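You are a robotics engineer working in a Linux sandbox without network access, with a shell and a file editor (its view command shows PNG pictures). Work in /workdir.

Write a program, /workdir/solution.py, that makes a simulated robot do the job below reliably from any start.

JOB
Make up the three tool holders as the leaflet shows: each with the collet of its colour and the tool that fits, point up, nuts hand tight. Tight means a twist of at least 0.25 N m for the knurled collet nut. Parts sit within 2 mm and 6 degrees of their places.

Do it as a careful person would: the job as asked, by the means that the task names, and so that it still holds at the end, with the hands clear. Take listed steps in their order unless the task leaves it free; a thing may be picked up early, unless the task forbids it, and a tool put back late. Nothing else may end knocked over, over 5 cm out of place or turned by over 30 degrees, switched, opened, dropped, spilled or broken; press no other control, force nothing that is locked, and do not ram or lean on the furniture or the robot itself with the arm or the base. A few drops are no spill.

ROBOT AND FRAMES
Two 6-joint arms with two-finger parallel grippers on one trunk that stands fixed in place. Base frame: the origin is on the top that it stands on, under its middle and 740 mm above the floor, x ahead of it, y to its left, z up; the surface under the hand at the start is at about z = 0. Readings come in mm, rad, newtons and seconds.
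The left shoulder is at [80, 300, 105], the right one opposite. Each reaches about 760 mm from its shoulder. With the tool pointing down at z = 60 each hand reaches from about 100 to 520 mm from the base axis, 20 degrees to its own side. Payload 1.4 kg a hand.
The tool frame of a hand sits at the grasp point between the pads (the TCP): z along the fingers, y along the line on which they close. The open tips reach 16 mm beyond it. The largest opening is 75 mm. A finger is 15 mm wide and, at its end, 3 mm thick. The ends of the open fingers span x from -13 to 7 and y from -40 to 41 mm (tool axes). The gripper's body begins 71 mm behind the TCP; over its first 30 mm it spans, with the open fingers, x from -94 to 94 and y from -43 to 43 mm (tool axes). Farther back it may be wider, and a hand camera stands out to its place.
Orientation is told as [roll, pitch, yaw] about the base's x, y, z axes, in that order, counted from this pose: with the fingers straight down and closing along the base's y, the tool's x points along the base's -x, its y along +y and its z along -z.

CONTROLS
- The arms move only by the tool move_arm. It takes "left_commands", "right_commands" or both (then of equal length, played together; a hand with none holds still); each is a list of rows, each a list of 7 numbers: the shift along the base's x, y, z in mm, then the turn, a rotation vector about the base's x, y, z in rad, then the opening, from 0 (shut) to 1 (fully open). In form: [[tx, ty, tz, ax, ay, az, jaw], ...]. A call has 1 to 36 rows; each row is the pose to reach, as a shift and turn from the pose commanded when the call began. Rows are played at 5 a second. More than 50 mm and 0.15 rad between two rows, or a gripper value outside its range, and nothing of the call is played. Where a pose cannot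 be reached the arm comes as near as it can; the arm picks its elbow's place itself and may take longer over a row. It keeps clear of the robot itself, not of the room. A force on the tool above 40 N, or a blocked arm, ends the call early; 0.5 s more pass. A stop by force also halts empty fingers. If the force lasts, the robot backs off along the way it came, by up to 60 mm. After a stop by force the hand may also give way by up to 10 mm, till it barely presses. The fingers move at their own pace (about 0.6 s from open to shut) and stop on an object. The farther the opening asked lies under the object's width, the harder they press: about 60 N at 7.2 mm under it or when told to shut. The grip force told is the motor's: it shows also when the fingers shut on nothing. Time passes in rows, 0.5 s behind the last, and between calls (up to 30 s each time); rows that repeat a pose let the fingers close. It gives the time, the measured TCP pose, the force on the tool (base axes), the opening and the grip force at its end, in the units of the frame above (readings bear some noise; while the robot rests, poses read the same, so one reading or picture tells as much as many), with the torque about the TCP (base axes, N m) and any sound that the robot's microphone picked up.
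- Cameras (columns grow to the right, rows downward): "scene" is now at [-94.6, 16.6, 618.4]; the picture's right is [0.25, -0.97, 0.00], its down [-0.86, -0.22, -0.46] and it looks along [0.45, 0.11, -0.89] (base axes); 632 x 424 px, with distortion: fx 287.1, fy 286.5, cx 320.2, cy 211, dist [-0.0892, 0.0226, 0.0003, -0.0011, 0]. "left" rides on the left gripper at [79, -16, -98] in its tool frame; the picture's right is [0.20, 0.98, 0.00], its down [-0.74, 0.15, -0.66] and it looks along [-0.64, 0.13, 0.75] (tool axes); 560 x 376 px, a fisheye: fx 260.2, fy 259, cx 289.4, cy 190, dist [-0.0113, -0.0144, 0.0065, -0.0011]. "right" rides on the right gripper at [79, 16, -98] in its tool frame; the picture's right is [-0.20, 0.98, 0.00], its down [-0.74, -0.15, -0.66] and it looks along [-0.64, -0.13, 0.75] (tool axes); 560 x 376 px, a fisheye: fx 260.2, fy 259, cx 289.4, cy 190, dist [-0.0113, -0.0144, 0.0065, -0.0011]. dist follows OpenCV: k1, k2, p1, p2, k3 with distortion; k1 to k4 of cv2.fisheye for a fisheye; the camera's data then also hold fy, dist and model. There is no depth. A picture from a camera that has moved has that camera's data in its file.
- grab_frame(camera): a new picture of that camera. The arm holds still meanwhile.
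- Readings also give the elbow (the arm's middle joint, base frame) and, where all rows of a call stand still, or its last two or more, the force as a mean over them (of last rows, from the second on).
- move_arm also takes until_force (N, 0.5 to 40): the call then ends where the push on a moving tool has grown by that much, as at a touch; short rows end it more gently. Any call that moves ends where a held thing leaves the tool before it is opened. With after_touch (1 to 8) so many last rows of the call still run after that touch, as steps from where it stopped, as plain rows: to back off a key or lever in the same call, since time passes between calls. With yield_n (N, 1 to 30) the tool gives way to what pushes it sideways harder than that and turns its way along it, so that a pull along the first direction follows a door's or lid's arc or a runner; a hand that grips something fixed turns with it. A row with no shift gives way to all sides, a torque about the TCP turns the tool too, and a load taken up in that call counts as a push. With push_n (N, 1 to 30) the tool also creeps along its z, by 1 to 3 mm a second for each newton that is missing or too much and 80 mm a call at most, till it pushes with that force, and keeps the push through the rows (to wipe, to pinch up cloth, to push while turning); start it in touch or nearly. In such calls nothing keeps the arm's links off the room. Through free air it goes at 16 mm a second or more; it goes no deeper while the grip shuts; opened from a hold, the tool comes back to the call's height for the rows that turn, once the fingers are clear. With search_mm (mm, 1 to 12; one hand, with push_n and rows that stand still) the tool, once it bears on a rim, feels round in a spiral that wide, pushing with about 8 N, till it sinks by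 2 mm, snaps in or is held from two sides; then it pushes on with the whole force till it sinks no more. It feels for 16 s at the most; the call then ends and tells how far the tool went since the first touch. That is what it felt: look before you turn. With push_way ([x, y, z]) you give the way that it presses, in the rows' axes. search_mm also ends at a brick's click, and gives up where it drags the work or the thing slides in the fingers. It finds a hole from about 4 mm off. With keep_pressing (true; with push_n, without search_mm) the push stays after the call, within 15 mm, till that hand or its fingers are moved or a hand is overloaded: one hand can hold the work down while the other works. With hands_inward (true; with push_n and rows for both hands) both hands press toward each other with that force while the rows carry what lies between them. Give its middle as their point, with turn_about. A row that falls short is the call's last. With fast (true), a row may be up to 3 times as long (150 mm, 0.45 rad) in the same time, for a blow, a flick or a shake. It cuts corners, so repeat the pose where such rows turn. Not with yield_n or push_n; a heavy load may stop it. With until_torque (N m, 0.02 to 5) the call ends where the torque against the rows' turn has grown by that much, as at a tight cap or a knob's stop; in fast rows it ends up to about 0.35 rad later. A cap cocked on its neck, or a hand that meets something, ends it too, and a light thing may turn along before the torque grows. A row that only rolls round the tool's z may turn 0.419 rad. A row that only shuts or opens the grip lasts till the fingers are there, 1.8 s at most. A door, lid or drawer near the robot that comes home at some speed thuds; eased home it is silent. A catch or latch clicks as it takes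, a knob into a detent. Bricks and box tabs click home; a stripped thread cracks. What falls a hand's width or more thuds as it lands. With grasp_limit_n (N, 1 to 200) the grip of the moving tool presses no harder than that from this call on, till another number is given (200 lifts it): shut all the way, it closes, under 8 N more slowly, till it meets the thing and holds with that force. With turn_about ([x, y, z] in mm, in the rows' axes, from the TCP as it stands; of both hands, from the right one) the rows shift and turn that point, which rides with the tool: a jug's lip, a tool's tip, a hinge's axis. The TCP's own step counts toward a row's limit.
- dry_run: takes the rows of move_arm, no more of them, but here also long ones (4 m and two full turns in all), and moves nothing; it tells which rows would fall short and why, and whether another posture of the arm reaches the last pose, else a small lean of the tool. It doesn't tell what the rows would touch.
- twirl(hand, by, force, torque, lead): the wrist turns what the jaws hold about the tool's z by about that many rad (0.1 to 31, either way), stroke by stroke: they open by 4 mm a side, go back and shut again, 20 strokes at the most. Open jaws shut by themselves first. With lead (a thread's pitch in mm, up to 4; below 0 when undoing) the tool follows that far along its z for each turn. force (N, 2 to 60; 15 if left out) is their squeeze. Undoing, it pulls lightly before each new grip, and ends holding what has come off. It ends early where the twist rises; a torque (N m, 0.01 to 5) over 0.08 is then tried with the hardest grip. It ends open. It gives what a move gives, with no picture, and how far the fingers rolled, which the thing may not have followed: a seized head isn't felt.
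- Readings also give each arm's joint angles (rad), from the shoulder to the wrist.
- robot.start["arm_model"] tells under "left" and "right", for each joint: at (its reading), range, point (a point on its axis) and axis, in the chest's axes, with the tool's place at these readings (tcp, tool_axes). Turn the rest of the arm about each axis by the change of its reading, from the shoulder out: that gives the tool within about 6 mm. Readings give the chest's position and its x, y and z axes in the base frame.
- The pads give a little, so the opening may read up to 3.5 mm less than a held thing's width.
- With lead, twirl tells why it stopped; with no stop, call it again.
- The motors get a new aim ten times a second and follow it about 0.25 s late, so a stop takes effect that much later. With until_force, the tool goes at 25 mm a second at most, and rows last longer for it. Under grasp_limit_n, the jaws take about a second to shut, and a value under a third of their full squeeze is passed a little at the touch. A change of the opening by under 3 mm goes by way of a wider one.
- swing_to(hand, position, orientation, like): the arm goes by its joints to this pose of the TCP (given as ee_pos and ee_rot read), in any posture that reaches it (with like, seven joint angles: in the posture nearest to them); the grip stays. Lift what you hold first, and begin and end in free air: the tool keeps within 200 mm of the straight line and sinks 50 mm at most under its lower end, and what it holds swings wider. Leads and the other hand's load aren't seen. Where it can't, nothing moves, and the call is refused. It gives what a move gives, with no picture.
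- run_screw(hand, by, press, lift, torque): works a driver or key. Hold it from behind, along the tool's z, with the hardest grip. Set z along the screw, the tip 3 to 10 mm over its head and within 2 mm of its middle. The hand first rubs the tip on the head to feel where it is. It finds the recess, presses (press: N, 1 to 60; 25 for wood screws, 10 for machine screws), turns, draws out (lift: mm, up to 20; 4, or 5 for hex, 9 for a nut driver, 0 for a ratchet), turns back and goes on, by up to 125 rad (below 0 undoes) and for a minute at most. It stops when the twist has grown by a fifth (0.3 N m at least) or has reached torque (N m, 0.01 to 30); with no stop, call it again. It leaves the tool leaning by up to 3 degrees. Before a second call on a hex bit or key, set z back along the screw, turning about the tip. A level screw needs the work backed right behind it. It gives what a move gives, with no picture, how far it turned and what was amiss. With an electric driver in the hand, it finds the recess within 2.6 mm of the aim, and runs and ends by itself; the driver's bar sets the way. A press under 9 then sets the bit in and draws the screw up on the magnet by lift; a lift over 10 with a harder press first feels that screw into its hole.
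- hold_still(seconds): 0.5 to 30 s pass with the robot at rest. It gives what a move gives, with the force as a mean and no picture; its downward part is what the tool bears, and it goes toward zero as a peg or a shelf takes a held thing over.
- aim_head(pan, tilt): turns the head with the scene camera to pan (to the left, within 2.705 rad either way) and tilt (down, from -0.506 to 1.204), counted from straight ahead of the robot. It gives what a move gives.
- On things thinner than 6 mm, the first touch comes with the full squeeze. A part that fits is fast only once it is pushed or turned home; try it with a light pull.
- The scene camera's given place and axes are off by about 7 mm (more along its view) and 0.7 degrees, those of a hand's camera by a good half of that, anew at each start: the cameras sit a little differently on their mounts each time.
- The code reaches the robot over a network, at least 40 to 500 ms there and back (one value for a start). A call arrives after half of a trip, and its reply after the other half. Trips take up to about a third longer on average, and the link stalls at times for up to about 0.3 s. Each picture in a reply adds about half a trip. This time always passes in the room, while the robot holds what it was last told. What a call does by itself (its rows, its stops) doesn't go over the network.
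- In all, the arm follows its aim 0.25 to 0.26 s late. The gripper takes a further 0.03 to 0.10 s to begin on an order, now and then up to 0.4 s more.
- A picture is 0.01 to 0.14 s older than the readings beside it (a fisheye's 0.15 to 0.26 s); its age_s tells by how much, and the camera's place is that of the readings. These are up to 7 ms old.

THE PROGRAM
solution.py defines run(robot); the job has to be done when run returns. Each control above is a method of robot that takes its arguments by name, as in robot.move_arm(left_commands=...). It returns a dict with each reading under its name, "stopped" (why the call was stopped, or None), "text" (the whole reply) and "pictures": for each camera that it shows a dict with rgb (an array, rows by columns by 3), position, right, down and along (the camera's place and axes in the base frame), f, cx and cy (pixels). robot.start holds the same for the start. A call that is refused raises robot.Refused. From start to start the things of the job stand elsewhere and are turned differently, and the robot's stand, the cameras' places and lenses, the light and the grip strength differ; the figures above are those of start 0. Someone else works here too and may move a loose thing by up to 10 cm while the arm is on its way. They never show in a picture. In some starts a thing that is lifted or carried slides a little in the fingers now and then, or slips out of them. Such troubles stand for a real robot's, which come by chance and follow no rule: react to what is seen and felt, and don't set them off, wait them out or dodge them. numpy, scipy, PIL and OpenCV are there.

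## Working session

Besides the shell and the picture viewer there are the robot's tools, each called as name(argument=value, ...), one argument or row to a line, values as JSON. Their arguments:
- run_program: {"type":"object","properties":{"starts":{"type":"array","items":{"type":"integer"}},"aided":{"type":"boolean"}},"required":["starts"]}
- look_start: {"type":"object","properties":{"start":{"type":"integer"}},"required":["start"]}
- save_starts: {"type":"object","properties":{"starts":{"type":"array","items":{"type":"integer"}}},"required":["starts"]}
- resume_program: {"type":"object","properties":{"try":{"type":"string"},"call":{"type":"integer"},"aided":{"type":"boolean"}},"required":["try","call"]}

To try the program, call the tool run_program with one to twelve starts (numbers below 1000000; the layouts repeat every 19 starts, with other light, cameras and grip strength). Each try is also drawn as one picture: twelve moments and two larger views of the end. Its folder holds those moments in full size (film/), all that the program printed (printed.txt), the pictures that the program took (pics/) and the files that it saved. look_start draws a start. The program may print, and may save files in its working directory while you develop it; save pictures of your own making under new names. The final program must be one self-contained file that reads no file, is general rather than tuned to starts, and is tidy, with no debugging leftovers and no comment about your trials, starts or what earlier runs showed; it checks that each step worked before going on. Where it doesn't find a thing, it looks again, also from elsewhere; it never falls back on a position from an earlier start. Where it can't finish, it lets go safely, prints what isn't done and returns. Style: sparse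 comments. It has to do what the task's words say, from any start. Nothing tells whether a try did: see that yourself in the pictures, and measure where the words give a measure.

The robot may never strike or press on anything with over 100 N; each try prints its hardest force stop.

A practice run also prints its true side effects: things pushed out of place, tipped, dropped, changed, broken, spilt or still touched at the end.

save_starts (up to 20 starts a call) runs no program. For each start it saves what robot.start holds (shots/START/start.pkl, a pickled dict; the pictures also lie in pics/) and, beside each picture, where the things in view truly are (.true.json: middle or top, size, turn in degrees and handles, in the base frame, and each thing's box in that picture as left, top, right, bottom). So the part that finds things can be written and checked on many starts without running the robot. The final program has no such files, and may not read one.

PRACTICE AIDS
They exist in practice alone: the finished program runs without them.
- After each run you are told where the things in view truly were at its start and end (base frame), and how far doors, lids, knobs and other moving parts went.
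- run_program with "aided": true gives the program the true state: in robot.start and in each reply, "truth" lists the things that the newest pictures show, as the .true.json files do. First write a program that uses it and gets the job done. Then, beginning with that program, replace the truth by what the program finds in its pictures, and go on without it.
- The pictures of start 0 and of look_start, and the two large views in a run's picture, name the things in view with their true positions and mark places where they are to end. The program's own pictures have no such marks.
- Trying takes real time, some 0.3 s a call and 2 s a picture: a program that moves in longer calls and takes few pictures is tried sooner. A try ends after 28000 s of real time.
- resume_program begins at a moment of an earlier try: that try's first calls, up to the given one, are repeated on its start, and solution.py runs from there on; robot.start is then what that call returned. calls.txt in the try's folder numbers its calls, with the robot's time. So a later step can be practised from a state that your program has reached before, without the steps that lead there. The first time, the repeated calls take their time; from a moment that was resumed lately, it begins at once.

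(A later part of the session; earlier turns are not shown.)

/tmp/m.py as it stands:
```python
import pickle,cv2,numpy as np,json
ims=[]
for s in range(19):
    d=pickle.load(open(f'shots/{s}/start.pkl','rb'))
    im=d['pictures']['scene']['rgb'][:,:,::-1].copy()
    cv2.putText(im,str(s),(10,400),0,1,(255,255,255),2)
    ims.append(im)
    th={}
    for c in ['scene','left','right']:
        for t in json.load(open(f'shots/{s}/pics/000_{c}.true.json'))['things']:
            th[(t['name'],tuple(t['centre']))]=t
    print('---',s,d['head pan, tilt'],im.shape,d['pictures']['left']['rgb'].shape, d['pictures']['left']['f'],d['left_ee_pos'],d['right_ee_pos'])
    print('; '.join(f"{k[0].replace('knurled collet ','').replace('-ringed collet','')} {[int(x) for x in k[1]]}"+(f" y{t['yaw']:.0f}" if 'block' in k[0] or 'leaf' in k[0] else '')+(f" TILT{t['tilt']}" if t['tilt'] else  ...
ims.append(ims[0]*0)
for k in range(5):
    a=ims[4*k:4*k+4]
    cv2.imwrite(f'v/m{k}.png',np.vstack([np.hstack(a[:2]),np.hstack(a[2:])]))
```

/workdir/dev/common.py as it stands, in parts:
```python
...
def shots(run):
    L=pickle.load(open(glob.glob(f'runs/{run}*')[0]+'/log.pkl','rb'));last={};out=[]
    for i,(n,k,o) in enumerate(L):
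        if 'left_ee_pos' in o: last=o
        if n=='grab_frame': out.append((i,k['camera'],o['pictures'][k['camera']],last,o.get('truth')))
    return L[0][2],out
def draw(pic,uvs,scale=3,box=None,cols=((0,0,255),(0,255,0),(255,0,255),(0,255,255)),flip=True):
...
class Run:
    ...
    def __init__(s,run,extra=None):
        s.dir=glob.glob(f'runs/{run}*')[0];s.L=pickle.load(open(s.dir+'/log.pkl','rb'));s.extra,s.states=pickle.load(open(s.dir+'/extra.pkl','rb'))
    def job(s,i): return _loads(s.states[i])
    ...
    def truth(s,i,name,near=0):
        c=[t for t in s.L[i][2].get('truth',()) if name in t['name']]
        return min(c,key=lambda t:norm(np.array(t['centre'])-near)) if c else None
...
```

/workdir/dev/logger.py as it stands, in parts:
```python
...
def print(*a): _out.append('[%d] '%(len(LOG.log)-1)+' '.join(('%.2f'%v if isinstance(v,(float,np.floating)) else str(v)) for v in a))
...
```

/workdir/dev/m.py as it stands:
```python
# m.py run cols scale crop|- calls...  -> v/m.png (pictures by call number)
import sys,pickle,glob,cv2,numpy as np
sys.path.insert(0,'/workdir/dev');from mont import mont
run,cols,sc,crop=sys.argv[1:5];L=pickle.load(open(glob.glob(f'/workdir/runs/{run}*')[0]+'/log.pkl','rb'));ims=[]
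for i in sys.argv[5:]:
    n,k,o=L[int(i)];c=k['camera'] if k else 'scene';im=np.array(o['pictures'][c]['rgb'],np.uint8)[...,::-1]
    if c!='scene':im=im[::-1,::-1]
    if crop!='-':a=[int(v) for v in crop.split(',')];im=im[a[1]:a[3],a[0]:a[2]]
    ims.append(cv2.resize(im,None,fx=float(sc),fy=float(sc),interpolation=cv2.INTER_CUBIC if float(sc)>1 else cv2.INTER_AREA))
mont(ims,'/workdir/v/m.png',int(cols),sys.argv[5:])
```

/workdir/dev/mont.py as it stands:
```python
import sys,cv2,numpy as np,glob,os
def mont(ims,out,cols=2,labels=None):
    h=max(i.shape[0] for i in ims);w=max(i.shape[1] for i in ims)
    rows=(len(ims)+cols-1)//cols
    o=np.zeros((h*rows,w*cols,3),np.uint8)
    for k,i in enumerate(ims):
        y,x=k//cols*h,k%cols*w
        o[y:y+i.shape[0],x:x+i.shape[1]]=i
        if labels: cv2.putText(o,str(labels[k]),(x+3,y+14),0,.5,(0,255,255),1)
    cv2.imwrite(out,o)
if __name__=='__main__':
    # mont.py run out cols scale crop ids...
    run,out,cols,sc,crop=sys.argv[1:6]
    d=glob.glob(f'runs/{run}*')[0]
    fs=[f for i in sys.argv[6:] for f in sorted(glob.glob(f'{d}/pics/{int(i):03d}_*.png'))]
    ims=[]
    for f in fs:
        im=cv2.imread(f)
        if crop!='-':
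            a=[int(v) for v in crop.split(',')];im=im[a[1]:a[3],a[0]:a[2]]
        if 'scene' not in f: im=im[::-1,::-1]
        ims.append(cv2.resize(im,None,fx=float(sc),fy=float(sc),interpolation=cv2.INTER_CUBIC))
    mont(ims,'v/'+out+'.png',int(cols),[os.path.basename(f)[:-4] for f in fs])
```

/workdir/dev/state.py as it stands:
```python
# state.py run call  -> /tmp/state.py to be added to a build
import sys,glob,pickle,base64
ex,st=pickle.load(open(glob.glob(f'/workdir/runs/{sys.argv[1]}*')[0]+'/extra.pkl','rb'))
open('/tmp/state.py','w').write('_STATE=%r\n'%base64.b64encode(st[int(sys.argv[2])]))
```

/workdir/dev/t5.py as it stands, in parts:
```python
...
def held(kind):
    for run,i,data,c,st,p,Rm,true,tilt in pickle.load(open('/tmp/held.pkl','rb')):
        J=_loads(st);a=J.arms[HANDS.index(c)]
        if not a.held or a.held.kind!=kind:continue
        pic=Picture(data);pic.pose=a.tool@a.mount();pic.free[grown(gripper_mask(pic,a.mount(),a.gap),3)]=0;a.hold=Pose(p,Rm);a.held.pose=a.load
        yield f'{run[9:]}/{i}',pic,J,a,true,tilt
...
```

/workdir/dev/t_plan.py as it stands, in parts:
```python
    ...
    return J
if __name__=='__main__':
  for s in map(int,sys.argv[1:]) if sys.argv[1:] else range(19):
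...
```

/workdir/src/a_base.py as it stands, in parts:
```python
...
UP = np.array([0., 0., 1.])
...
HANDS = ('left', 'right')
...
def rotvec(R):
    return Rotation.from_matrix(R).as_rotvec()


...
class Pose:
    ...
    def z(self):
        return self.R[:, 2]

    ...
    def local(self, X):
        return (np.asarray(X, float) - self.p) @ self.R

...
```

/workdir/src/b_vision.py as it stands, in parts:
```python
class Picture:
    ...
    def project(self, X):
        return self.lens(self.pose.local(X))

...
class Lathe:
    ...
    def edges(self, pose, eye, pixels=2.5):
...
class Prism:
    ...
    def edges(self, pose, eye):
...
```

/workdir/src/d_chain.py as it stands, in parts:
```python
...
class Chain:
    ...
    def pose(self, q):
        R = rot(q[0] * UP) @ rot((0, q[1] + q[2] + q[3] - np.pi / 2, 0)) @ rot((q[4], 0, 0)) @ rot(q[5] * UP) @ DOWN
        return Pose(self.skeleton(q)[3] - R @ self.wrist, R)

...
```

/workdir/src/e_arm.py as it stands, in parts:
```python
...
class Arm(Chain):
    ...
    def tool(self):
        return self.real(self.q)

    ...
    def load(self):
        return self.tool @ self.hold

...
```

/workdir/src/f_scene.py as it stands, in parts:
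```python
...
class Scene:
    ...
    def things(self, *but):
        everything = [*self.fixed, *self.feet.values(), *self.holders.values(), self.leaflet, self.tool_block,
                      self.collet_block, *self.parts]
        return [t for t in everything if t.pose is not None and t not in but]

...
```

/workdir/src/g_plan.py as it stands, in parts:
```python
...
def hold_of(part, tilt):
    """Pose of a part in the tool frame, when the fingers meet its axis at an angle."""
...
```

```bash
cd /workdir; for d in runs/017*; do echo "== $d"; grep -E "TROUBLE|  >|SLID|END|wall|Trace" $d/log.txt | grep -v "torque grew" | cut -c1-170 | awk '{k=$2 $3 $4 $5 $6 $7 $8; if(k==p){n++}else{print; n=0}; p=k}' | head -28; done
```

```text
== runs/017_start10
[130] regard 1.05 1.52 [ 0.06 -0.03 -1.94] SLID 0.25 err [ 1.7  0.8 -2.7] true [309, -1, 148] tilt 1
[195] regard 0.58 1.10 [-3.18  0.62  0.05] SLID 0.35 err [ 1.5 -0.9  0.4] true [180, -379, 86] tilt 1
[566] END {}
[566] wall 1410.33 cpu 62.90 {'aim_head': (1, 2), 'move_arm': (469, 1098), 'grab_frame': (96, 213)}
== runs/017_start12
[23] TROUBLE collet red it stands elsewhere
[540] END {}
[540] wall 1423.10 cpu 67.26 {'aim_head': (1, 2), 'move_arm': (443, 1092), 'grab_frame': (96, 221)}
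== runs/017_start15
[36] regard 1.48 1.89 [ 1.21  0.02 -0.02] SLID 0.35 err [-1.   0.3  0.6] true [312, -2, 132] tilt 2
[171] TROUBLE tool yellow it is not where it was
[243] TROUBLE nut red it is out of reach
[502] END {'red': 'its nut: it is out of reach'}
[502] wall 1289.37 cpu 132.19 {'aim_head': (1, 1), 'move_arm': (405, 888), 'grab_frame': (96, 227)}
== runs/017_start19
[50] TROUBLE collet yellow it stands elsewhere
[556] END {}
[556] wall 1365.20 cpu 64.66 {'aim_head': (1, 2), 'move_arm': (456, 1042), 'grab_frame': (99, 218)}
== runs/017_start2
[105] regard 1.28 1.55 [ 0.57 -0.18 -1.52] SLID 0.25 err [ 0.4 -0.4 -1.8] true [261, -250, 133] tilt 1
[190] regard 1.01 1.58 [ 2.74 -0.3   0.09] SLID 0.35 err [ 0.7 -0.1  0.4] true [259, -150, 151] tilt 0
[338] TROUBLE tool yellow it does not go in
[750]   > right hand out of reach, approached as far as the arm can: row 3 (row 3: the arm would meet the robot's body; short by 9.0 mm and 0.0 rad)
[752] TROUBLE nut blue out of reach
[855] END {}
[855] wall 1848.44 cpu 94.84 {'aim_head': (1, 2), 'move_arm': (685, 1364), 'grab_frame': (169, 349)}
== runs/017_start20
[161] regard 1.10 2.24 [-0.13 -0.05 -4.19] SLID 0.25 err [-0.   1.   1.6] true [181, -234, 73] tilt 0
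[337] TROUBLE nut yellow it is out of reach
[464] END {'yellow': 'its nut: it is out of reach'}
[464] wall 1269.28 cpu 123.98 {'aim_head': (1, 2), 'move_arm': (369, 843), 'grab_frame': (94, 261)}
== runs/017_start25
[115] TROUBLE tool red it is not where it was
[346]   > right hand out of reach, approached as far as the arm can: row 1 (row 1: the arm would meet the robot's body; short by 5.0 mm and 0.017 rad)
[348] TROUBLE nut yellow out of reach
[352]   > right hand out of reach, approached as far as the arm can: row 1 (row 1: the arm would meet the robot's body; short by 6.0 mm and 0.017 rad)
[354] TROUBLE nut yellow out of reach
[358]   > right hand out of reach, approached as far as the arm can: row 1 (row 1: the arm would meet the robot's body; short by 9.0 mm and 0.017 rad)
[360] TROUBLE nut yellow out of reach
[364]   > right hand out of reach, approached as far as the arm can: row 1 (row 1: the arm would meet the robot's body; short by 5.0 mm and 0.0 rad)
[366] TROUBLE nut yellow out of reach
[368]   > right hand out of reach, approached as far as the arm can: row 4 (row 4: the arm would meet the robot's body; short by 4.0 mm and 0.017 rad)
[368] TROUBLE nut yellow out of reach
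[373]   > right hand out of reach, approached as far as the arm can: row 1 (row 1: the arm would meet the robot's body; short by 6.0 mm and 0.0 rad)
[375] TROUBLE nut yellow out of reach
[379]   > right hand out of reach, approached as far as the arm can: row 1 (row 1: the arm would meet the robot's body; short by 3.0 mm and 0.0 rad)
[381] TROUBLE nut yellow out of reach
[385]   > right hand out of reach, approached as far as the arm can: row 1 (row 1: the arm would meet the robot's body; short by 4.0 mm and 0.017 rad)
[387] TROUBLE nut yellow out of reach
[507] END {'yellow': 'its nut: out of reach'}
[507] wall 1396.44 cpu 139.11 {'aim_head': (1, 2), 'move_arm': (403, 980), 'grab_frame': (103, 237)}
== runs/017_start28
[58]   > stopped in row 9 (left hand): the held thing left the tool; the commanded pose is now the measured one
[58] TROUBLE collet yellow it slipped out of the fingers
[155]   > right hand out of reach, approached as far as the arm can: row 1 (row 1: the arm would meet the robot's body; short by 3.0 mm and 0.017 rad)
[157] TROUBLE tool yellow out of reach
[163]   > right hand out of reach, approached as far as the arm can: row 2 (row 2: the arm would meet the robot's body; short by 7.0 mm and 0.0 rad)
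[165] TROUBLE tool yellow out of reach
[179] regard 0.24 0.49 [-0.17 -0.34  3.97] SLID 0.25 err [0.3 0.5 3.5] true [259, -102, 169] tilt 1
[191] regard 0.09 0.85 [-2.54  0.03  0.11] SLID 0.35 err [ 0.9 -0.2  3.9] true [260, -100, 147] tilt 0
[194] regard 0.51 0.86 [ 2.5  -0.11  0.01] SLID 0.35 err [0.4 0.8 3.4] true [260, -99, 148] tilt 3
[292]   > heard: thud | stopped in row 11 (left hand): the held thing left the tool; the commanded pose is now the measured one
[292] TROUBLE nut red it slipped out of the fingers
[410] TROUBLE nut yellow it is not where it was
[422] regard 0.40 1.18 [ -0.47  -0.12 -14.48] SLID 0.25 err [ 1.6  0.6 -1.4] true [393, -210, 39] tilt 0
[422] regard 1.20 1.70 [-1.51  0.04  2.47] SLID 0.25 err [ 0.3 -0.2  1.1] true [393, -210, 39] tilt 0
[526] TROUBLE nut blue it is not where it was
[544] TROUBLE nut blue it stands elsewhere
[545] TROUBLE nut blue it is out of reach
[548] END {'blue': 'its nut: it is out of reach'}
[548] wall 1357.35 cpu 145.72 {'aim_head': (1, 2), 'move_arm': (423, 918), 'grab_frame': (124, 256)}
== runs/017_start3
[56] TROUBLE collet yellow it stands elsewhere
[112] TROUBLE tool red it is not where it was
[515] END {}
[515] wall 1397.05 cpu 87.92 {'aim_head': (1, 2), 'move_arm': (418, 1049), 'grab_frame': (96, 224)}
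== runs/017_start4
[258] regard 0.85 1.12 [  0.1    1.04 -21.97] SLID 0.25 err [ -0.7   0.2 -22.1] true [308, -201, 176] tilt 1
[264] regard 0.28 1.08 [-8.71  0.56  0.34] SLID 0.35 err [ -5.1  -0.8 -21.2] true [310, -201, 177] tilt 0
[270] regard 0.43 0.87 [-17.44   0.16   1.54] SLID 0.35 err [-11.2  -4.  -21.6] true [313, -200, 178] tilt 6
[284] TROUBLE tool blue it is not on the holder
[333] TROUBLE tool blue it is nowhere to be seen
[890] END {'blue': 'its tool: it is nowhere to be seen'}
[890] wall 2257.19 cpu 297.98 {'aim_head': (1, 1), 'move_arm': (580, 1326), 'grab_frame': (309, 583)}
== runs/017_start5
[82] TROUBLE collet blue it stands elsewhere
[96]   > stopped in row 9 (left hand): the held thing left the tool; the commanded pose is now the measured one
[96] TROUBLE collet blue it slipped out of the fingers
[125] TROUBLE tool red it is not where it was
[155] TROUBLE tool red it stands elsewhere
[156] TROUBLE tool red it is out of reach
[164] TROUBLE tool yellow it is not where it was
[473] END {'red': 'its tool: it is out of reach'}
[473] wall 1265.27 cpu 95.34 {'aim_head': (1, 2), 'move_arm': (365, 889), 'grab_frame': (107, 242)}
== runs/017_start7
[217]   > left hand out of reach, approached as far as the arm can: row 3 (row 3: the arm would meet the robot's body; short by 4.0 mm and 0.0 rad)
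[219] TROUBLE nut red out of reach
[564] END {}
[564] wall 1408.91 cpu 67.25 {'aim_head': (1, 2), 'move_arm': (458, 1073), 'grab_frame': (105, 227)}
```

```bash
cd /workdir && cat > /tmp/a.py <<'E'
exec(open('/workdir/dev/common.py').read())
for run,i in (('017_start15',243),('017_start20',337),('017_start5',156)):
    R=Run(run);J=R.job(i);S=J.scene
    print(run,'fixture',S.fixture.p,J.F)
    for t in S.things():
        if t not in S.fixed:print('  ',t.name,S.fixture.local(t.pose.p)+J.F,np.degrees(rotvec(t.pose.R)))
    print([ (t['name'],t['centre'],t['yaw']) for t in R.L[0][2]['truth'] if 'leaf' in t['name'] or 'block' in t['name']])
    last=None
    for k in sorted(R.states):
        if k>i:break
        if R.L[k][0]=='grab_frame' or k==0:
            s=R.job(k).scene;cur=np.array([s.fixture.local(t.pose.p)+J.F if t.pose else (0,0,0) for t in (s.leaflet,s.tool_block,s.collet_block)])
            if last is None or np.abs(cur-last).max()>8:print(k,R.L[k][1],cur.ravel().round());last=cur
E
python3 /tmp/a.py
```

```text
017_start15 fixture [ 307.43 -114.11    0.  ] [ 310. -100.    0.]
   arm [ 58.26 311.54   0.  ] [0. 0. 0.]
   arm [  64.67 -288.43    0.  ] [0. 0. 0.]
   red holder [310.   0.   0.] [ 0.    0.   -0.61]
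   yellow holder [ 310. -100.    0.] [ 0.    0.   -0.61]
   blue holder [ 310. -200.    0.] [ 0.    0.   -0.61]
   leaflet [ 528.43 -169.13    5.89] [-0.13 -0.01 11.86]
   tool block [ 183.17 -331.55    0.26] [-0.02 -0.01 25.66]
   collet block [284.88 189.14  -0.  ] [-0.   -0.01 -0.29]
   collet for the red holder [310.   0.  77.] [0. 0. 0.]
   collet for the yellow holder [ 310. -100.   77.] [0. 0. 0.]
   collet for the blue holder [ 310. -200.   77.] [0. 0. 0.]
   tool for the red holder [310.   0.  77.] [0. 0. 0.]
   tool for the yellow holder [ 310. -100.   77.] [0. 0. 0.]
   tool for the blue holder [ 310. -200.   77.] [0. 0. 0.]
   nut [ 402.56 -436.91   -0.13] [0. 0. 0.]
   nut [226.14 -96.77   0.16] [-0. -0.  0.]
   nut [678.43 827.14   0.1 ] [0. 0. 0.]
[('collet block', [285.0, 190.0, 9.0], -90.0), ('tool block', [182.0, -332.0, 13.0], -64.0), ('leaflet', [623.0, -149.0, 133.0], -78.0)]
0 None [ 528. -170.    7.    0.    0.    0.  286.  189.    0.]
3 {'camera': 'left'} [ 528. -170.    7.  182. -333.   -1.  286.  189.    0.]
172 {'camera': 'scene'} [ 566. -187.    4.  185. -331.    0.  285.  189.   -0.]
214 {'camera': 'scene'} [ 528. -169.    5.  183. -331.    0.  285.  188.   -0.]
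017_start20 fixture [ 294.87 -102.83    0.  ] [ 310. -100.    0.]
   arm [ 72.38 301.32   0.  ] [0. 0. 0.]
   arm [  76.48 -298.67    0.  ] [0. 0. 0.]
   red holder [310.  -0.   0.] [ 0.    0.   -0.39]
   yellow holder [ 310. -100.    0.] [ 0.    0.   -0.39]
   blue holder [ 310. -200.    0.] [ 0.    0.   -0.39]
   leaflet [ 512.58 -169.41    0.19] [-0.12 -0.   17.66]
   tool block [ 199.69 -286.6     0.06] [-0.01 -0.01 19.94]
   collet block [286.08 189.93   0.21] [-0.   -0.02 -0.68]
   collet for the red holder [310.  -0.  77.] [0. 0. 0.]
   collet for the yellow holder [ 310. -100.   77.] [0. 0. 0.]
   collet for the blue holder [ 310. -200.   77.] [0. 0. 0.]
   tool for the red holder [310.  -0.  77.] [0. 0. 0.]
   tool for the yellow holder [ 310. -100.   77.] [0. 0. 0.]
   tool for the blue holder [ 310. -200.   77.] [0. 0. 0.]
   nut [310.  -0.  89.] [0. 0. 0.]
   nut [539.88 248.34  -0.12] [0. 0. 0.]
   nut [690.55 826.69  -0.01] [0. 0. 0.]
[('collet block', [285.0, 190.0, 9.0], -90.0), ('tool block', [199.0, -287.0, 13.0], -70.0), ('leaflet', [600.0, -141.0, 133.0], -72.0)]
0 None [ 512. -169.    0.    0.    0.    0.  285.  190.    0.]
3 {'camera': 'left'} [ 512. -169.    0.  199. -287.   -1.  285.  190.   -0.]
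9 {'camera': 'left'} [ 512. -169.    0.  194. -298.   -1.  284.  190.    1.]
12 {'camera': 'right'} [ 512. -169.    0.  199. -287.   -0.  285.  187.    1.]
017_start5 fixture [310.41 -95.85   0.  ] [ 310. -100.    0.]
   arm [ 58.22 294.94   0.  ] [0. 0. 0.]
   arm [  60.16 -305.06    0.  ] [0. 0. 0.]
   red holder [310.   0.   0.] [ 0.    0.   -0.18]
   yellow holder [ 310. -100.    0.] [ 0.    0.   -0.18]
   blue holder [ 310. -200.    0.] [ 0.    0.   -0.18]
   leaflet [496.5    7.45   6.34] [ 0.01  0.04 -8.03]
   tool block [ 553.56 -218.7    -0.94] [ 0.01  0.   82.02]
   collet block [285.49 190.61   0.13] [ 0.01 -0.02  0.19]
   collet for the red holder [310.   0.  77.] [0. 0. 0.]
   collet for the yellow holder [ 310. -100.   77.] [0. 0. 0.]
   collet for the blue holder [ 310. -200.   77.] [0. 0. 0.]
   tool for the red holder [ 609.04 -226.3     3.05] [0. 0. 0.]
   tool for the yellow holder [ 498.08 -211.11    3.07] [0. 0. 0.]
   tool for the blue holder [ 553.56 -218.7     3.06] [0. 0. 0.]
   nut [438.06 272.4    0.1 ] [-0.  0.  0.]
   nut [184.2  -60.02  -0.1 ] [0. 0. 0.]
   nut [ 513.16 -362.26   -0.12] [0. 0. 0.]
[('tool block', [303.0, -380.0, 13.0], -64.0), ('collet block', [285.0, 190.0, 9.0], -90.0), ('leaflet', [591.0, -6.0, 133.0], -98.0)]
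0 None [497.   7.   7.   0.   0.   0. 286. 191.   0.]
3 {'camera': 'left'} [ 497.    7.    7.  303. -383.   -1.  285.  190.    1.]
82 {'camera': 'left'} [501.   8.   4. 219. 244.  -1. 284. 191.  -0.]
153 {'camera': 'right'} [ 496.    7.    6.  589. -221.   -0.  290.  193.    0.]
155 {'camera': 'right'} [ 496.    7.    6.  554. -219.   -1.  290.  193.    0.]
```

```bash
cd /workdir && p(){ awk -F'[][]' -v a=$2 -v b=$3 '$2>=a && $2<=b' runs/$1/log.txt | cut -c1-170; }; p 017_start28 48 66;echo; p 017_start28 283 298; echo; p 017_start28 404 428; echo;  p 017_start28 522 546; echo; p 017_start5 92 104; sed -n '58,59p;290,293p' runs/017_start28/calls.txt | cut -c1-200
```

```text
[48] look 0.68 542 [-0.4  0.3 -0.4] [-0.1 -0.1 -0. ]
[48] check collet for the red holder 0.60 0.95 [-0.21  0.11 -0.19] err [-0.2  0.1 -0.2] true [260, 0, 94] tilt 0
[49] glance 0.76 358 [-1.9  2.6 -2.2] [-0.2 -0.2 -0.2]
[49] PLAN collet for the yellow holder 0.08 left 0.35 -0.42 [318.51 184.47   0.33] None
[51] look 0.67 282 [-0.9 -0.5  0.4] [-0.1  0.2 -0.2]
[54] look 0.54 145 [-1.3  0.1  0.9] [-0.2  0.1 -0.2]
[54] measure collet for the yellow holder 0.57 [-0.68 -0.77 -0.1 ] err [-0.2 -0.4 -0.1] true [317, 185, 17] tilt 0
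[57] look 0.60 154 [-0.3  0.2  0.3] [0.  0.1 0. ]
[57] measure collet for the yellow holder 0.63 [ 0.09  0.57 -0.04] err [-0.1  0.2 -0. ] true [317, 185, 17] tilt 0
[58]   > stopped in row 9 (left hand): the held thing left the tool; the commanded pose is now the measured one
[58] TROUBLE collet yellow it slipped out of the fingers
[59] glance 0.76 356 [-2.1  2.2 -2. ] [-0.1 -0.2 -0.1]
[59] PLAN collet for the yellow holder 0.08 left 0.35 -0.42 [319.63 185.46   0.19] None
[61] look 0.64 250 [-0.5 -0.4  0.1] [ 0.   0.2 -0.1]
[64] look 0.57 142 [-0.5 -0.1  0.4] [-0.   0.  -0.1]
[64] measure collet for the yellow holder 0.61 [-0.62  0.05 -0.28] err [ 0.9  0.3 -0.3] true [317, 186, 17] tilt 0

[289] look 0.00 0 [0. 0. 0.] [0. 0. 0.]
[289] measure nut 0.74 [0.56 0.14 0.38] err [-0.8 -0.7  0.4] true [398, 156, 11] tilt 0
[291] look 0.43 19 [0. 0. 0.] [0. 0. 0.]
[291] regard 2.19 2.19 [ 0.02 -0.01  0.02]  err [0.2 0.8 0.5] true [395, 157, 49] tilt 1
[292]   > heard: thud | stopped in row 11 (left hand): the held thing left the tool; the commanded pose is now the measured one
[292] TROUBLE nut red it slipped out of the fingers
[293] glance 0.78 343 [-1.9  2.2 -1.6] [-0.1 -0.1 -0.1]
[293] PLAN nut 0.39 left 0.35 -0.21 [341.93  74.73  -0.04] None
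[295] look 0.60 252 [-0.5 -0.1  0.6] [-0.2  0.2 -0.1]
[298] look 0.49 187 [-0.1 -0.2 -0.1] [-0.1 -0.1 -0.2]
[298] measure nut 0.76 [ 0.09 -0.41 -0.06] err [ 0.3 -0.5 -0.1] true [339, 76, 11] tilt 0

[406] look 0.65 360 [ 0.6  0.8 -0. ] [ 0.1 -0.2  0.2]
[406] check nut 0.61 0.70 [ 0.03  0.25 -0.71] err [ 0.   0.3 -0.7] true [260, 0, 100] tilt 0
[407] glance 0.77 297 [-1.3  2.3 -0.9] [-0.2 -0.1 -0.1]
[407] PLAN nut 0.42 left 0.50 0.00 [602.5  347.12   0.18] None
[410] look 0.00 0 [0. 0. 0.] [0. 0. 0.]
[410] TROUBLE nut yellow it is not where it was
[411] glance 0.77 301 [-1.6  2.2 -0.8] [-0.1 -0.1 -0.1]
[411] PLAN nut 0.27 right 0.20 0.63 [ 397.59 -208.23    0.22] None
[414] look 0.47 143 [ 0.5  1.3 -0.3] [-0.1 -0.   0.3]
[417] look 0.37 81 [0. 0. 0.] [0. 0. 0.]
[417] measure nut 0.61 [-0.1  -0.81  0.18] err [ 0.7 -0.4  0.2] true [394, -207, 11] tilt 0
[420] look 0.38 75 [0. 0. 0.] [0. 0. 0.]
[420] measure nut 0.72 [-0.1   0.53  0.48] err [-0.4  0.1  0.5] true [395, -207, 11] tilt 0
[422] look 0.44 122 [0. 0. 0.] [0. 0. 0.]
[422] regard 0.40 1.18 [ -0.47  -0.12 -14.48] SLID 0.25 err [ 1.6  0.6 -1.4] true [393, -210, 39] tilt 0
[422] regard 1.20 1.70 [-1.51  0.04  2.47] SLID 0.25 err [ 0.3 -0.2  1.1] true [393, -210, 39] tilt 0
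[422] regard 1.82 1.82 [-0.13 -0.03 -0.12]  err [ 0.2 -0.3  0.9] true [393, -210, 39] tilt 0
[424] look 0.65 518 [ 0.4 -0.1  0.2] [-0.  -0.2 -0.1]
[424] regard 2.05 2.05 [ 0.03 -0.01  0.03]  err [-1.   0.2  0.5] true [263, -102, 176] tilt 0
[428] look 0.65 678 [0.3 0.6 0.3] [-0.  -0.1  0.1]
[428] regard 2.08 2.08 [ 0.02 -0.06  0.02]  err [-0.1  0.6 -0.2] true [260, -100, 114] tilt 0
[428] hover (0, 0, 0) [ -0.1    0.58 102.82] [ 0.7  0.9 -0.8]

[522] look 0.63 512 [ 0.4  1.1 -0.2] [ 0.1 -0.2  0.2]
[522] check nut 0.66 0.78 [ 0.04  0.18 -0.73] err [ 0.   0.2 -0.7] true [260, -100, 100] tilt 0
[523] glance 0.76 289 [-0.9  2.2 -0.4] [-0.1 -0.  -0.2]
[523] PLAN nut 1.99 left 0.80 0.84 [604.42 347.61  -0.21] None
[526] look 0.00 0 [0. 0. 0.] [0. 0. 0.]
[526] TROUBLE nut blue it is not where it was
[527] glance 0.76 292 [-1.3  2.  -0.7] [-0.1 -0.1 -0.1]
[527] PLAN nut 1.62 left 0.80 -0.84 [599.86 344.94   1.07] None
[529] look 0.00 0 [0. 0. 0.] [0. 0. 0.]
[529] TROUBLE nut blue it is not where it was
[530] glance 0.77 293 [-1.3  1.9 -0.6] [-0.1 -0.1 -0.1]
[532] look 0.00 0 [0. 0. 0.] [0. 0. 0.]
[533] glance 0.77 293 [-1.1  2.1 -0.6] [-0.1 -0.  -0.1]
[533] PLAN nut 2.57 left 0.80 0.00 [600.64 345.81   1.02] None
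[535] look 0.00 0 [0. 0. 0.] [0. 0. 0.]
[535] TROUBLE nut blue it is not where it was
[536] glance 0.76 292 [-1.2  2.  -0.7] [-0.1 -0.1 -0.1]
[538] look 0.00 0 [0. 0. 0.] [0. 0. 0.]
[539] glance 0.76 292 [-1.3  2.1 -0.7] [-0.1 -0.1 -0.1]
[539] PLAN nut 2.96 left 0.80 1.26 [599.79 346.13   0.91] None
[541] look 0.00 0 [0. 0. 0.] [0. 0. 0.]
[541] TROUBLE nut blue it is not where it was
[542] glance 0.77 294 [-1.1  2.1 -0.5] [-0.1 -0.  -0.1]
[542] PLAN nut 2.98 left 0.40 2.09 [597.48 343.52   1.04] [120. 100.   0.]
[544] look 0.00 0 [0. 0. 0.] [0. 0. 0.]
[544] TROUBLE nut blue it stands elsewhere
[545] glance 0.76 291 [-1.1  1.8 -0.5] [-0.1 -0.  -0.1]
[545] TROUBLE nut blue it is out of reach
[546] glance 0.77 293 [-1.2  2.  -0.6] [-0.1 -0.  -0.1]
[546] TROUBLE nut blue it is out of reach

[95] look 0.00 0 [0. 0. 0.] [0. 0. 0.]
[95] measure collet for the blue holder 0.61 [ 0.37 -0.46  0.03] err [-2.6 -0.2  0. ] true [338, 304, 17] tilt 1
[96]   > stopped in row 9 (left hand): the held thing left the tool; the commanded pose is now the measured one
[96] TROUBLE collet blue it slipped out of the fingers
[97] glance 0.74 327 [-0.9 -0.3 -6.9] [-0.  -0.   0.1]
[97] PLAN collet for the blue holder 1.30 left 0.65 -0.21 [338.41 305.32   0.14] None
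[99] look 0.66 35 [0. 0. 0.] [0. 0. 0.]
[102] look 0.66 32 [0. 0. 0.] [0. 0. 0.]
[102] measure collet for the blue holder 0.65 [-1.1  -0.73 -0.25] err [-2.1 -0.9 -0.3] true [338, 301, 17] tilt 0
58 95.0 s move_arm
59 95.1 s grab_frame
290 359.1 s move_arm
291 359.2 s grab_frame
292 362.2 s move_arm
293 362.3 s grab_frame
```

```bash
cd /workdir && python3 dev/m.py 017_start28 3 1 - 293 410 422 529 544 179; cat > /tmp/a.py <<'E'
exec(open('/workdir/dev/common.py').read())
for run,i in (('017_start28',58),('017_start28',292),('017_start5',96)):
    R=Run(run);n,k,o=R.L[i];h=list(k)[0].split('_')[0]
    print(run,i,np.array(k[h+'_commands'])[:14].round(1),o[h+'_ee_pos'],R.L[i-2][2].get(h+'_ee_pos'),o['t'],R.L[i-2][2].get('t'))
    print([(t['name'],t['centre'],t['tilt']) for t in R.L[i+1][2]['truth'] if 'nut' in t['name'] or 'ringed' in t['name']])
E
python3 /tmp/a.py
```

```text
017_start28 58 [[ 4.8 -2.3 14.1 -0.  -0.  -0.   0. ]
 [ 4.7 -2.2 18.8 -0.  -0.  -0.   0. ]
 [ 5.  -1.2 23.5 -0.  -0.   0.   0. ]
 [ 4.9 -1.1 28.2 -0.  -0.   0.   0. ]
 [ 4.8 -1.1 32.9 -0.  -0.   0.   0. ]
 [ 4.8 -0.8 37.6 -0.  -0.   0.   0. ]
 [ 4.6 -0.8 42.3 -0.  -0.   0.   0. ]
 [ 4.5 -0.7 47.  -0.  -0.   0.   0. ]
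 [ 4.5 -0.5 51.6 -0.  -0.   0.   0. ]] [316.8, 179.5, 74.8] [314.2, 180.0, 38.0] 95.0 92.5
[('red-ringed collet', [260.0, 0.0, 94.0], 0), ('yellow-ringed collet', [317.0, 186.0, 17.0], 0), ('blue-ringed collet', [120.0, -106.0, 17.0], 0), ('knurled collet nut', [397.0, 154.0, 11.0], 0), ('knurled collet nut', [339.0, 76.0, 11.0], 0), ('knurled collet nut', [394.0, -207.0, 11.0], 0)]
017_start28 292 [[  -5.7    2.5   26.1    0.     0.    -0.     0. ]
 [ -14.2   -8.1   43.9    0.     0.    -0.     0. ]
 [ -25.4  -30.    54.9    0.     0.    -0.1    0. ]
 [ -38.4  -50.7   65.9    0.     0.    -0.2    0. ]
 [ -53.2  -70.3   76.9   -0.     0.    -0.3    0. ]
 [ -69.7  -88.5   87.9   -0.     0.    -0.3    0. ]
 [ -87.7 -105.1   98.8   -0.     0.    -0.4    0. ]
 [-107.2 -120.1  109.7   -0.     0.    -0.5    0. ]
 [-127.9 -133.4  120.6   -0.     0.    -0.6    0. ]
 [-149.7 -144.7  131.4   -0.     0.    -0.6    0. ]
 [-141.4 -160.2  113.    -0.     0.    -0.6    0. ]
 [-141.4 -160.2  113.    -0.     0.    -0.6    0. ]] [276.2, 22.2, 186.7] [392.4, 153.6, 64.3] 362.2 359.1
[('red-ringed collet', [260.0, 0.0, 94.0], 0), ('yellow-ringed collet', [260.0, -100.0, 94.0], 0), ('blue-ringed collet', [260.0, -200.0, 94.0], 0), ('knurled collet nut', [561.0, 361.0, 21.0], 90), ('knurled collet nut', [339.0, 76.0, 11.0], 0), ('knurled collet nut', [394.0, -207.0, 11.0], 0)]
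017_start5 96 [[ 0.4  0.   6.9  0.  -0.   0.   0. ]
 [ 0.3  0.  11.6  0.  -0.   0.   0. ]
 [ 0.2  0.  16.3  0.  -0.   0.   0. ]
 [ 0.1  0.  21.   0.  -0.   0.   0. ]
 [ 0.  -0.9 25.7  0.  -0.  -0.   0. ]
 [-0.1 -0.9 30.4  0.  -0.  -0.   0. ]
 [-0.2 -0.9 35.1  0.  -0.  -0.   0. ]
 [-0.2 -0.9 39.8  0.  -0.  -0.   0. ]
 [-0.3 -0.9 44.5  0.  -0.  -0.   0. ]] [332.8, 304.9, 82.5] [331.0, 305.1, 48.1] 159.8 157.0
[('red-ringed collet', [310.0, 0.0, 94.0], 0), ('yellow-ringed collet', [310.0, -100.0, 94.0], 0), ('blue-ringed collet', [338.0, 301.0, 17.0], 0), ('knurled collet nut', [437.0, 271.0, 11.0], 0), ('knurled collet nut', [184.0, -60.0, 11.0], 0), ('knurled collet nut', [511.0, -363.0, 11.0], 0)]
```

View /workdir/v/m.png

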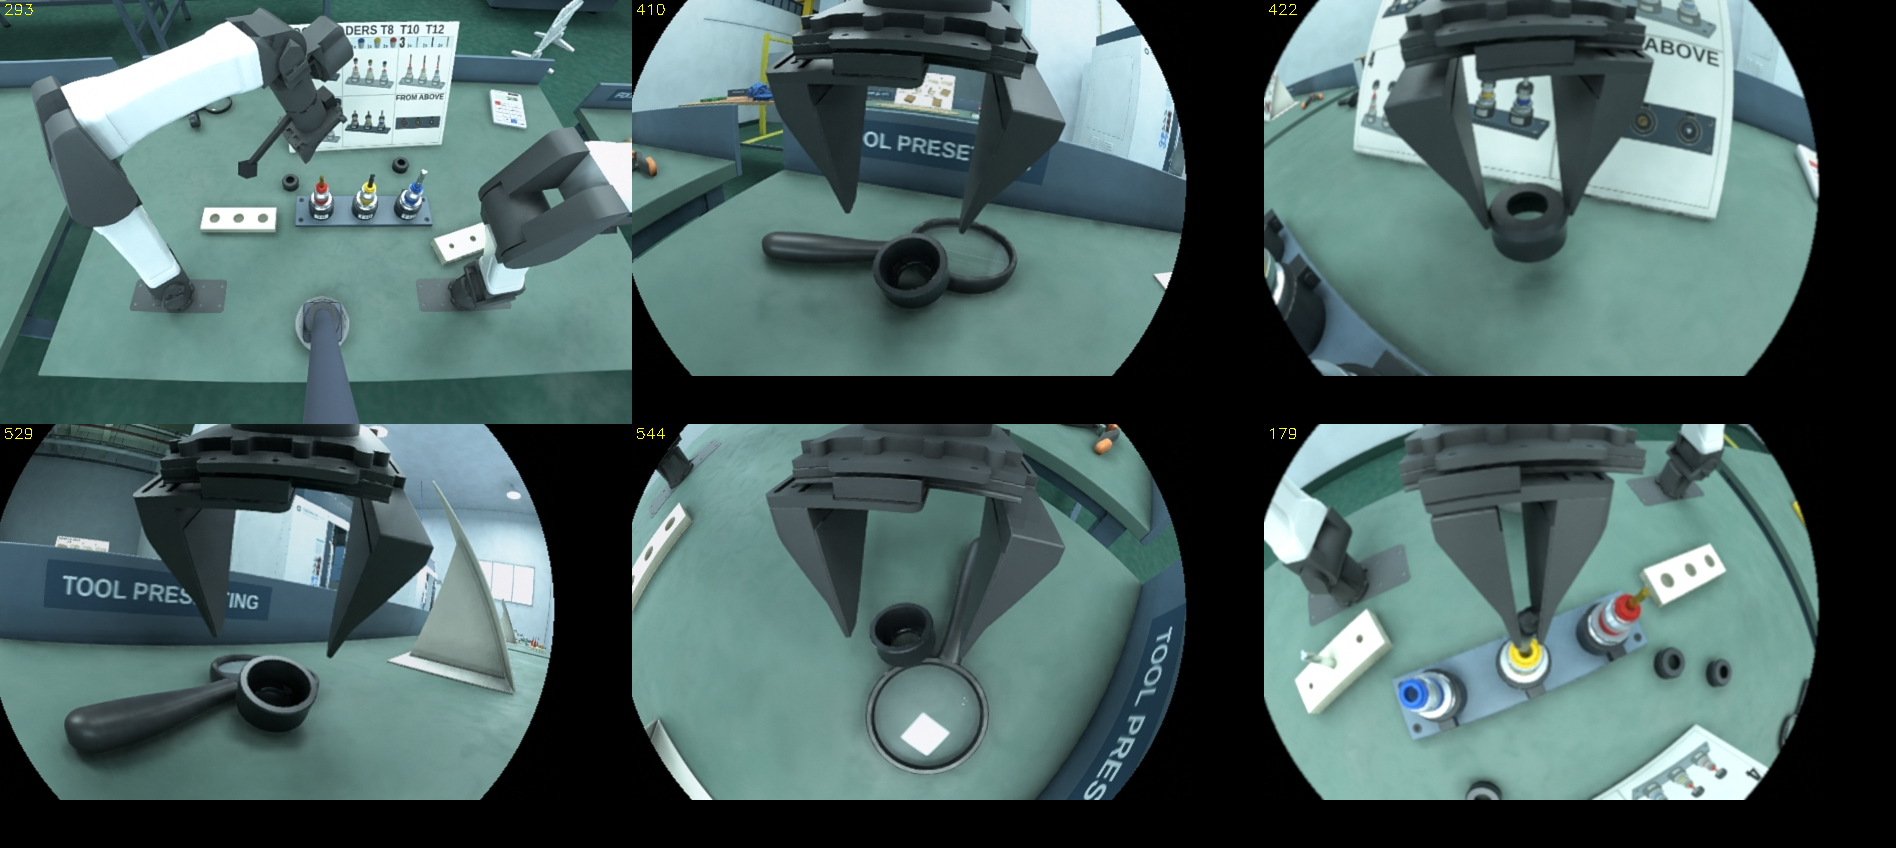

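```bash
cd /workdir && cat > dev/t9.py <<'E'
exec(open('/workdir/dev/common.py').read())
def tname(p):return 'nut' if p.kind=='nut' else p.colour+'-r' if p.kind=='collet' else dict(red='thin',yellow='drill',blue='thick')[p.colour]
if __name__=='__main__':
  for d in sorted(sum((glob.glob(f'runs/{a}*') for a in sys.argv[1:]),[])):
    R=Run(os.path.basename(d)+'/../'+os.path.basename(d)+'/') if 0 else Run.__new__(Run);R.L=pickle.load(open(d+'/log.pkl','rb'));R.extra,R.states=pickle.load(open(d+'/extra.pkl','rb'))
    out=[];prev=None
    for i,(n,k,o) in enumerate(R.L):
        if n!='grab_frame' or k['camera']=='scene' or i not in R.states:continue
        J=R.job(i);a=J.arms[HANDS.index(k['camera'])]
        if not a.held:prev=None;continue
        t=R.truth(i,tname(a.held),J.scene.fixture.local(a.tool.p)+J.F)
        if not t:continue
        rel=J.scene.fixture(np.array(t['centre'])-J.F)-a.tool.p
        nom=hold_of(a.held,np.arctan2(-a.hold.z[0],-a.hold.z[2]));nom=(nom(UP*a.held.shape.height/2)@nom.z)
        s=rel[2]-nom
        if abs(s-(prev or 0))>2.5:out.append('%d %s %s %.1f tilt %d'%(i,tname(a.held),'lift' if prev is None else 'later',s-(prev or 0),t['tilt']))
        prev=s
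    print(d,out)
E
python3 dev/t9.py 016 017; sed -i "s|glob.glob(f'runs/{run}\*')\[0\]|sorted(glob.glob(f'runs/{run}*'))[0]|" dev/common.py; sed -i "s|glob.glob(f'/workdir/runs/{run}\*')\[0\]|sorted(glob.glob(f'/workdir/runs/{run}*'))[0]|" dev/m.py;  sed -i "s|glob.glob(f'/workdir/runs/{sys.argv\[1\]}\*')\[0\]|sorted(glob.glob(f'/workdir/runs/{sys.argv[1]}*'))[0]|" dev/state.py; grep -n sorted dev/common.py dev/m.py dev/state.py | cut -c1-120
```

```text
runs/016_start6 []
runs/016_start9 []
runs/017_start10 []
runs/017_start12 []
runs/017_start15 []
runs/017_start19 []
runs/017_start2 ['36 red-r later 2.6 tilt 1']
runs/017_start20 ['161 drill later -5.7 tilt 0']
runs/017_start25 []
runs/017_start28 ['422 nut later -12.9 tilt 0']
runs/017_start3 ['30 red-r lift 2.5 tilt 0']
runs/017_start4 []
runs/017_start5 []
runs/017_start7 []
dev/common.py:3:for f in sorted(glob.glob('src/*.py')): exec(compile(open(f).read(),f,'exec'))
dev/common.py:7:    L=pickle.load(open(sorted(glob.glob(f'runs/{run}*'))[0]+'/log.pkl','rb'));last={};out=[]
dev/common.py:24:        s.dir=sorted(glob.glob(f'runs/{run}*'))[0];s.L=pickle.load(open(s.dir+'/log.pkl','rb'));s.extra
dev/m.py:4:run,cols,sc,crop=sys.argv[1:5];L=pickle.load(open(sorted(glob.glob(f'/workdir/runs/{run}*'))[0]+'/log.pkl','r
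dev/state.py:3:ex,st=pickle.load(open(sorted(glob.glob(f'/workdir/runs/{sys.argv[1]}*'))[0]+'/extra.pkl','rb'))
```

```bash
cd /workdir && cat > dev/p <<'E'
#!/bin/bash
awk -F'[][]' -v a=$2 -v b=$3 '$2>=a && $2<=b' /workdir/runs/$1/log.txt | grep -v -E "${4:-zzzz}" | sed 's/ for the / /;s/ holder / /' | cut -c1-170
E
chmod +x dev/p; dev/p 017_start2 165 262 "look|glance"; echo; dev/p 017_start2 330 362 "look|glance"; grep -c hover runs/017*/log.txt
```

```text
[165]   sank [ 0.37  0.86 91.52] [1.2 1.6 1. ]
[166]   sank [ 0.31  0.49 80.16] [2.2 1.8 1.2]
[170] ring 0.00 0.92
[170] check tool red 0.70 0.50 [-0.11  0.11 -0.27] err [ 0.9  0.1 -0.3] true [259, -50, 110] tilt 0
[171] PLAN tool yellow 0.10 right 0.35 -0.63 [ 309.67 -392.85    4.74] None
[176] measure tool yellow 0.75 [-0.21 -0.17 -0.  ] err [-0.9 -0.5  0.2] true [313, -393, 41] tilt 0
[181] measure tool yellow 0.77 [-0.63 -0.58 -0.  ] err [-0.1  0.3  0.1] true [312, -394, 41] tilt 0
[183] regard 1.73 1.73 [ 0.06 -0.28  0.07]  err [-0.5 -0.2  0.3] true [313, -394, 82] tilt 0
[185] regard 1.71 1.71 [ 0.09 -0.05  0.08]  err [-0.  -0.5  0.4] true [259, -153, 170] tilt 1
[190] regard 1.01 1.58 [ 2.74 -0.3   0.09] SLID 0.35 err [ 0.7 -0.1  0.4] true [259, -150, 151] tilt 0
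[190] regard 1.58 1.58 [-0.04 -0.03 -0.03]  err [ 0.7 -0.1  0.4] true [259, -150, 151] tilt 0
[196] regard 1.50 1.50 [-0.07  0.   -0.05]  err [0.3 0.2 0.6] true [259, -151, 150] tilt 3
[198] regard 1.57 1.57 [-0.04 -0.   -0.03]  err [0.1 0.5 0.6] true [259, -151, 150] tilt 3
[201] regard 1.48 1.48 [-0.04 -0.02 -0.02]  err [ 0.1 -0.1  0.5] true [259, -150, 150] tilt 3
[201] hover (0, 0, 0) [ -0.93   0.   113.46] [1.4 1.5 0.7]
[202]   sank [ -0.79  -0.16 110.87] [-0.5 -0.2  7.3]
[209] regard 1.55 1.55 [-0.01 -0.01  0.  ]  err [ 0.4  0.5 -0.2] true [259, -151, 151] tilt 3
[211] regard 1.58 1.58 [ 0.   -0.04  0.01]  err [ 0.5  0.6 -0.1] true [259, -151, 151] tilt 3
[216] regard 1.53 1.53 [-0.01  0.01 -0.01]  err [ 0.4 -0.2 -0.2] true [259, -150, 152] tilt 3
[216] hover (0, 0, 0) [ -0.47  -0.2  114.82] [ 0.4  0.4 -0.3]
[217]   sank [ -0.16   0.3  110.73] [-1.6  0.9  8. ]
[221] regard 1.51 1.51 [-0.01 -0.02 -0.  ]  err [ 0.1  0.  -0.1] true [259, -151, 152] tilt 3
[223] regard 1.54 1.54 [-0.01  0.   -0.01]  err [ 0.3  0.3 -0. ] true [259, -151, 151] tilt 3
[229] regard 1.52 1.52 [-0.01  0.01 -0.01]  err [ 0.6  0.1 -0.1] true [259, -151, 151] tilt 3
[233] regard 1.54 1.54 [-0.02 -0.   -0.01]  err [ 0.5  0.6 -0.2] true [259, -151, 151] tilt 3
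[233] hover (0, 0, 0) [ -0.37  -0.37 113.84] [1.1 0.8 0. ]
[234]   sank [ -0.28  -0.   110.47] [0.2 0.1 8.8]
[238] regard 1.43 1.43 [-0.03 -0.01 -0.02]  err [ 0.4 -0.   0. ] true [259, -150, 151] tilt 3
[241] regard 1.48 1.48 [-0.03  0.01 -0.02]  err [-0.   0.2 -0.1] true [260, -150, 151] tilt 3
[247] regard 1.50 1.50 [-0.02  0.01 -0.02]  err [0.1 0.2 0.6] true [260, -150, 150] tilt 3
[251] regard 1.51 1.51 [-0.03  0.   -0.02]  err [-0.   0.4  0.1] true [260, -151, 151] tilt 3
[251] hover (1, 0, 0) [ -0.01  -0.67 114.08] [ 0.1  0.1 -0.7]
[252]   sank [  0.27   0.07 110.86] [ 0.2 -0.3  8.2]
[256] regard 1.52 1.52 [ 0.01 -0.03  0.01]  err [ 0.3 -0.2 -0.4] true [258, -151, 151] tilt 3
[260] regard 1.54 1.54 [-0.01 -0.01 -0.  ]  err [0.3 0.1 0.1] true [258, -151, 151] tilt 3

[331] regard 1.48 1.48 [-0.04 -0.01 -0.03]  err [0.4 0.3 0.4] true [257, -152, 151] tilt 3
[333] regard 1.48 1.48 [-0.03  0.01 -0.02]  err [0.6 0.2 0.4] true [257, -152, 151] tilt 3
[335] regard 1.50 1.50 [-0.01  0.01 -0.01]  err [0.7 0.3 0.5] true [257, -152, 151] tilt 3
[335] hover (-2, 0, 0) [ -2.27  -1.71 114.49] [-1.7 -1.5 -1.7]
[336]   sank [ -1.04  -0.79 110.46] [-1.1 -0.5  8.5]
[338] TROUBLE tool yellow it does not go in
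[340] regard 1.51 1.51 [-0.03 -0.04 -0.02]  err [0.1 0.  0.3] true [258, -151, 172] tilt 3
[349] regard 1.34 1.34 [-0.02  0.03 -0.01]  err [0.4 0.1 0.4] true [259, -151, 150] tilt 2
[354] regard 1.48 1.48 [-0.01  0.01 -0.01]  err [-0.   0.  -0.1] true [259, -150, 152] tilt 2
[359] regard 1.47 1.47 [-0.03 -0.01 -0.02]  err [ 0.  -0.2  0.7] true [259, -150, 151] tilt 2
[362] regard 1.43 1.43 [-0.02  0.02 -0.02]  err [0.2 0.  0.2] true [259, -151, 151] tilt 2
[362] hover (0, 0, 0) [ -0.78  -1.01 114.17] [1.3 0.3 1.7]
runs/017_start10/log.txt:10
runs/017_start12/log.txt:10
runs/017_start15/log.txt:9
runs/017_start19/log.txt:9
runs/017_start2/log.txt:26
runs/017_start20/log.txt:10
runs/017_start25/log.txt:8
runs/017_start28/log.txt:10
runs/017_start3/log.txt:9
runs/017_start4/log.txt:10
runs/017_start5/log.txt:7
runs/017_start7/log.txt:13
```

```bash
cd /workdir && cat > /tmp/a.py <<'E'
exec(open('/workdir/dev/common.py').read())
ims=[];lab=[]
for run,ii,ref in (('017_start2',(185,190,201),183),('017_start4',(256,258,264),256),('017_start10',(130,),126),('017_start10',(195,),194),('017_start20',(161,),160),('017_start28',(179,191,194),176)):
  R=Run(run)
  for i in ii:
    pic,J,a=R.pic(i);part=a.held;hold=R.job(ref).arms[HANDS.index(a.name)].hold
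    pose=a.tool@hold;uv=pic.project(part.shape.edges(pose,pic.pose.p,4).X)
    c=uv.mean(0).astype(int);box=(c[0]-35,c[1]-70,c[0]+35,c[1]+70)
    ims+=[np.hstack([draw(pic,[],3,box),draw(pic,[uv],3,box)])];lab.append(f'{run[4:]} {i}')
mont(ims,'v/m.png',4,lab)
E
python3 /tmp/a.py
```

```text
(no output)
```

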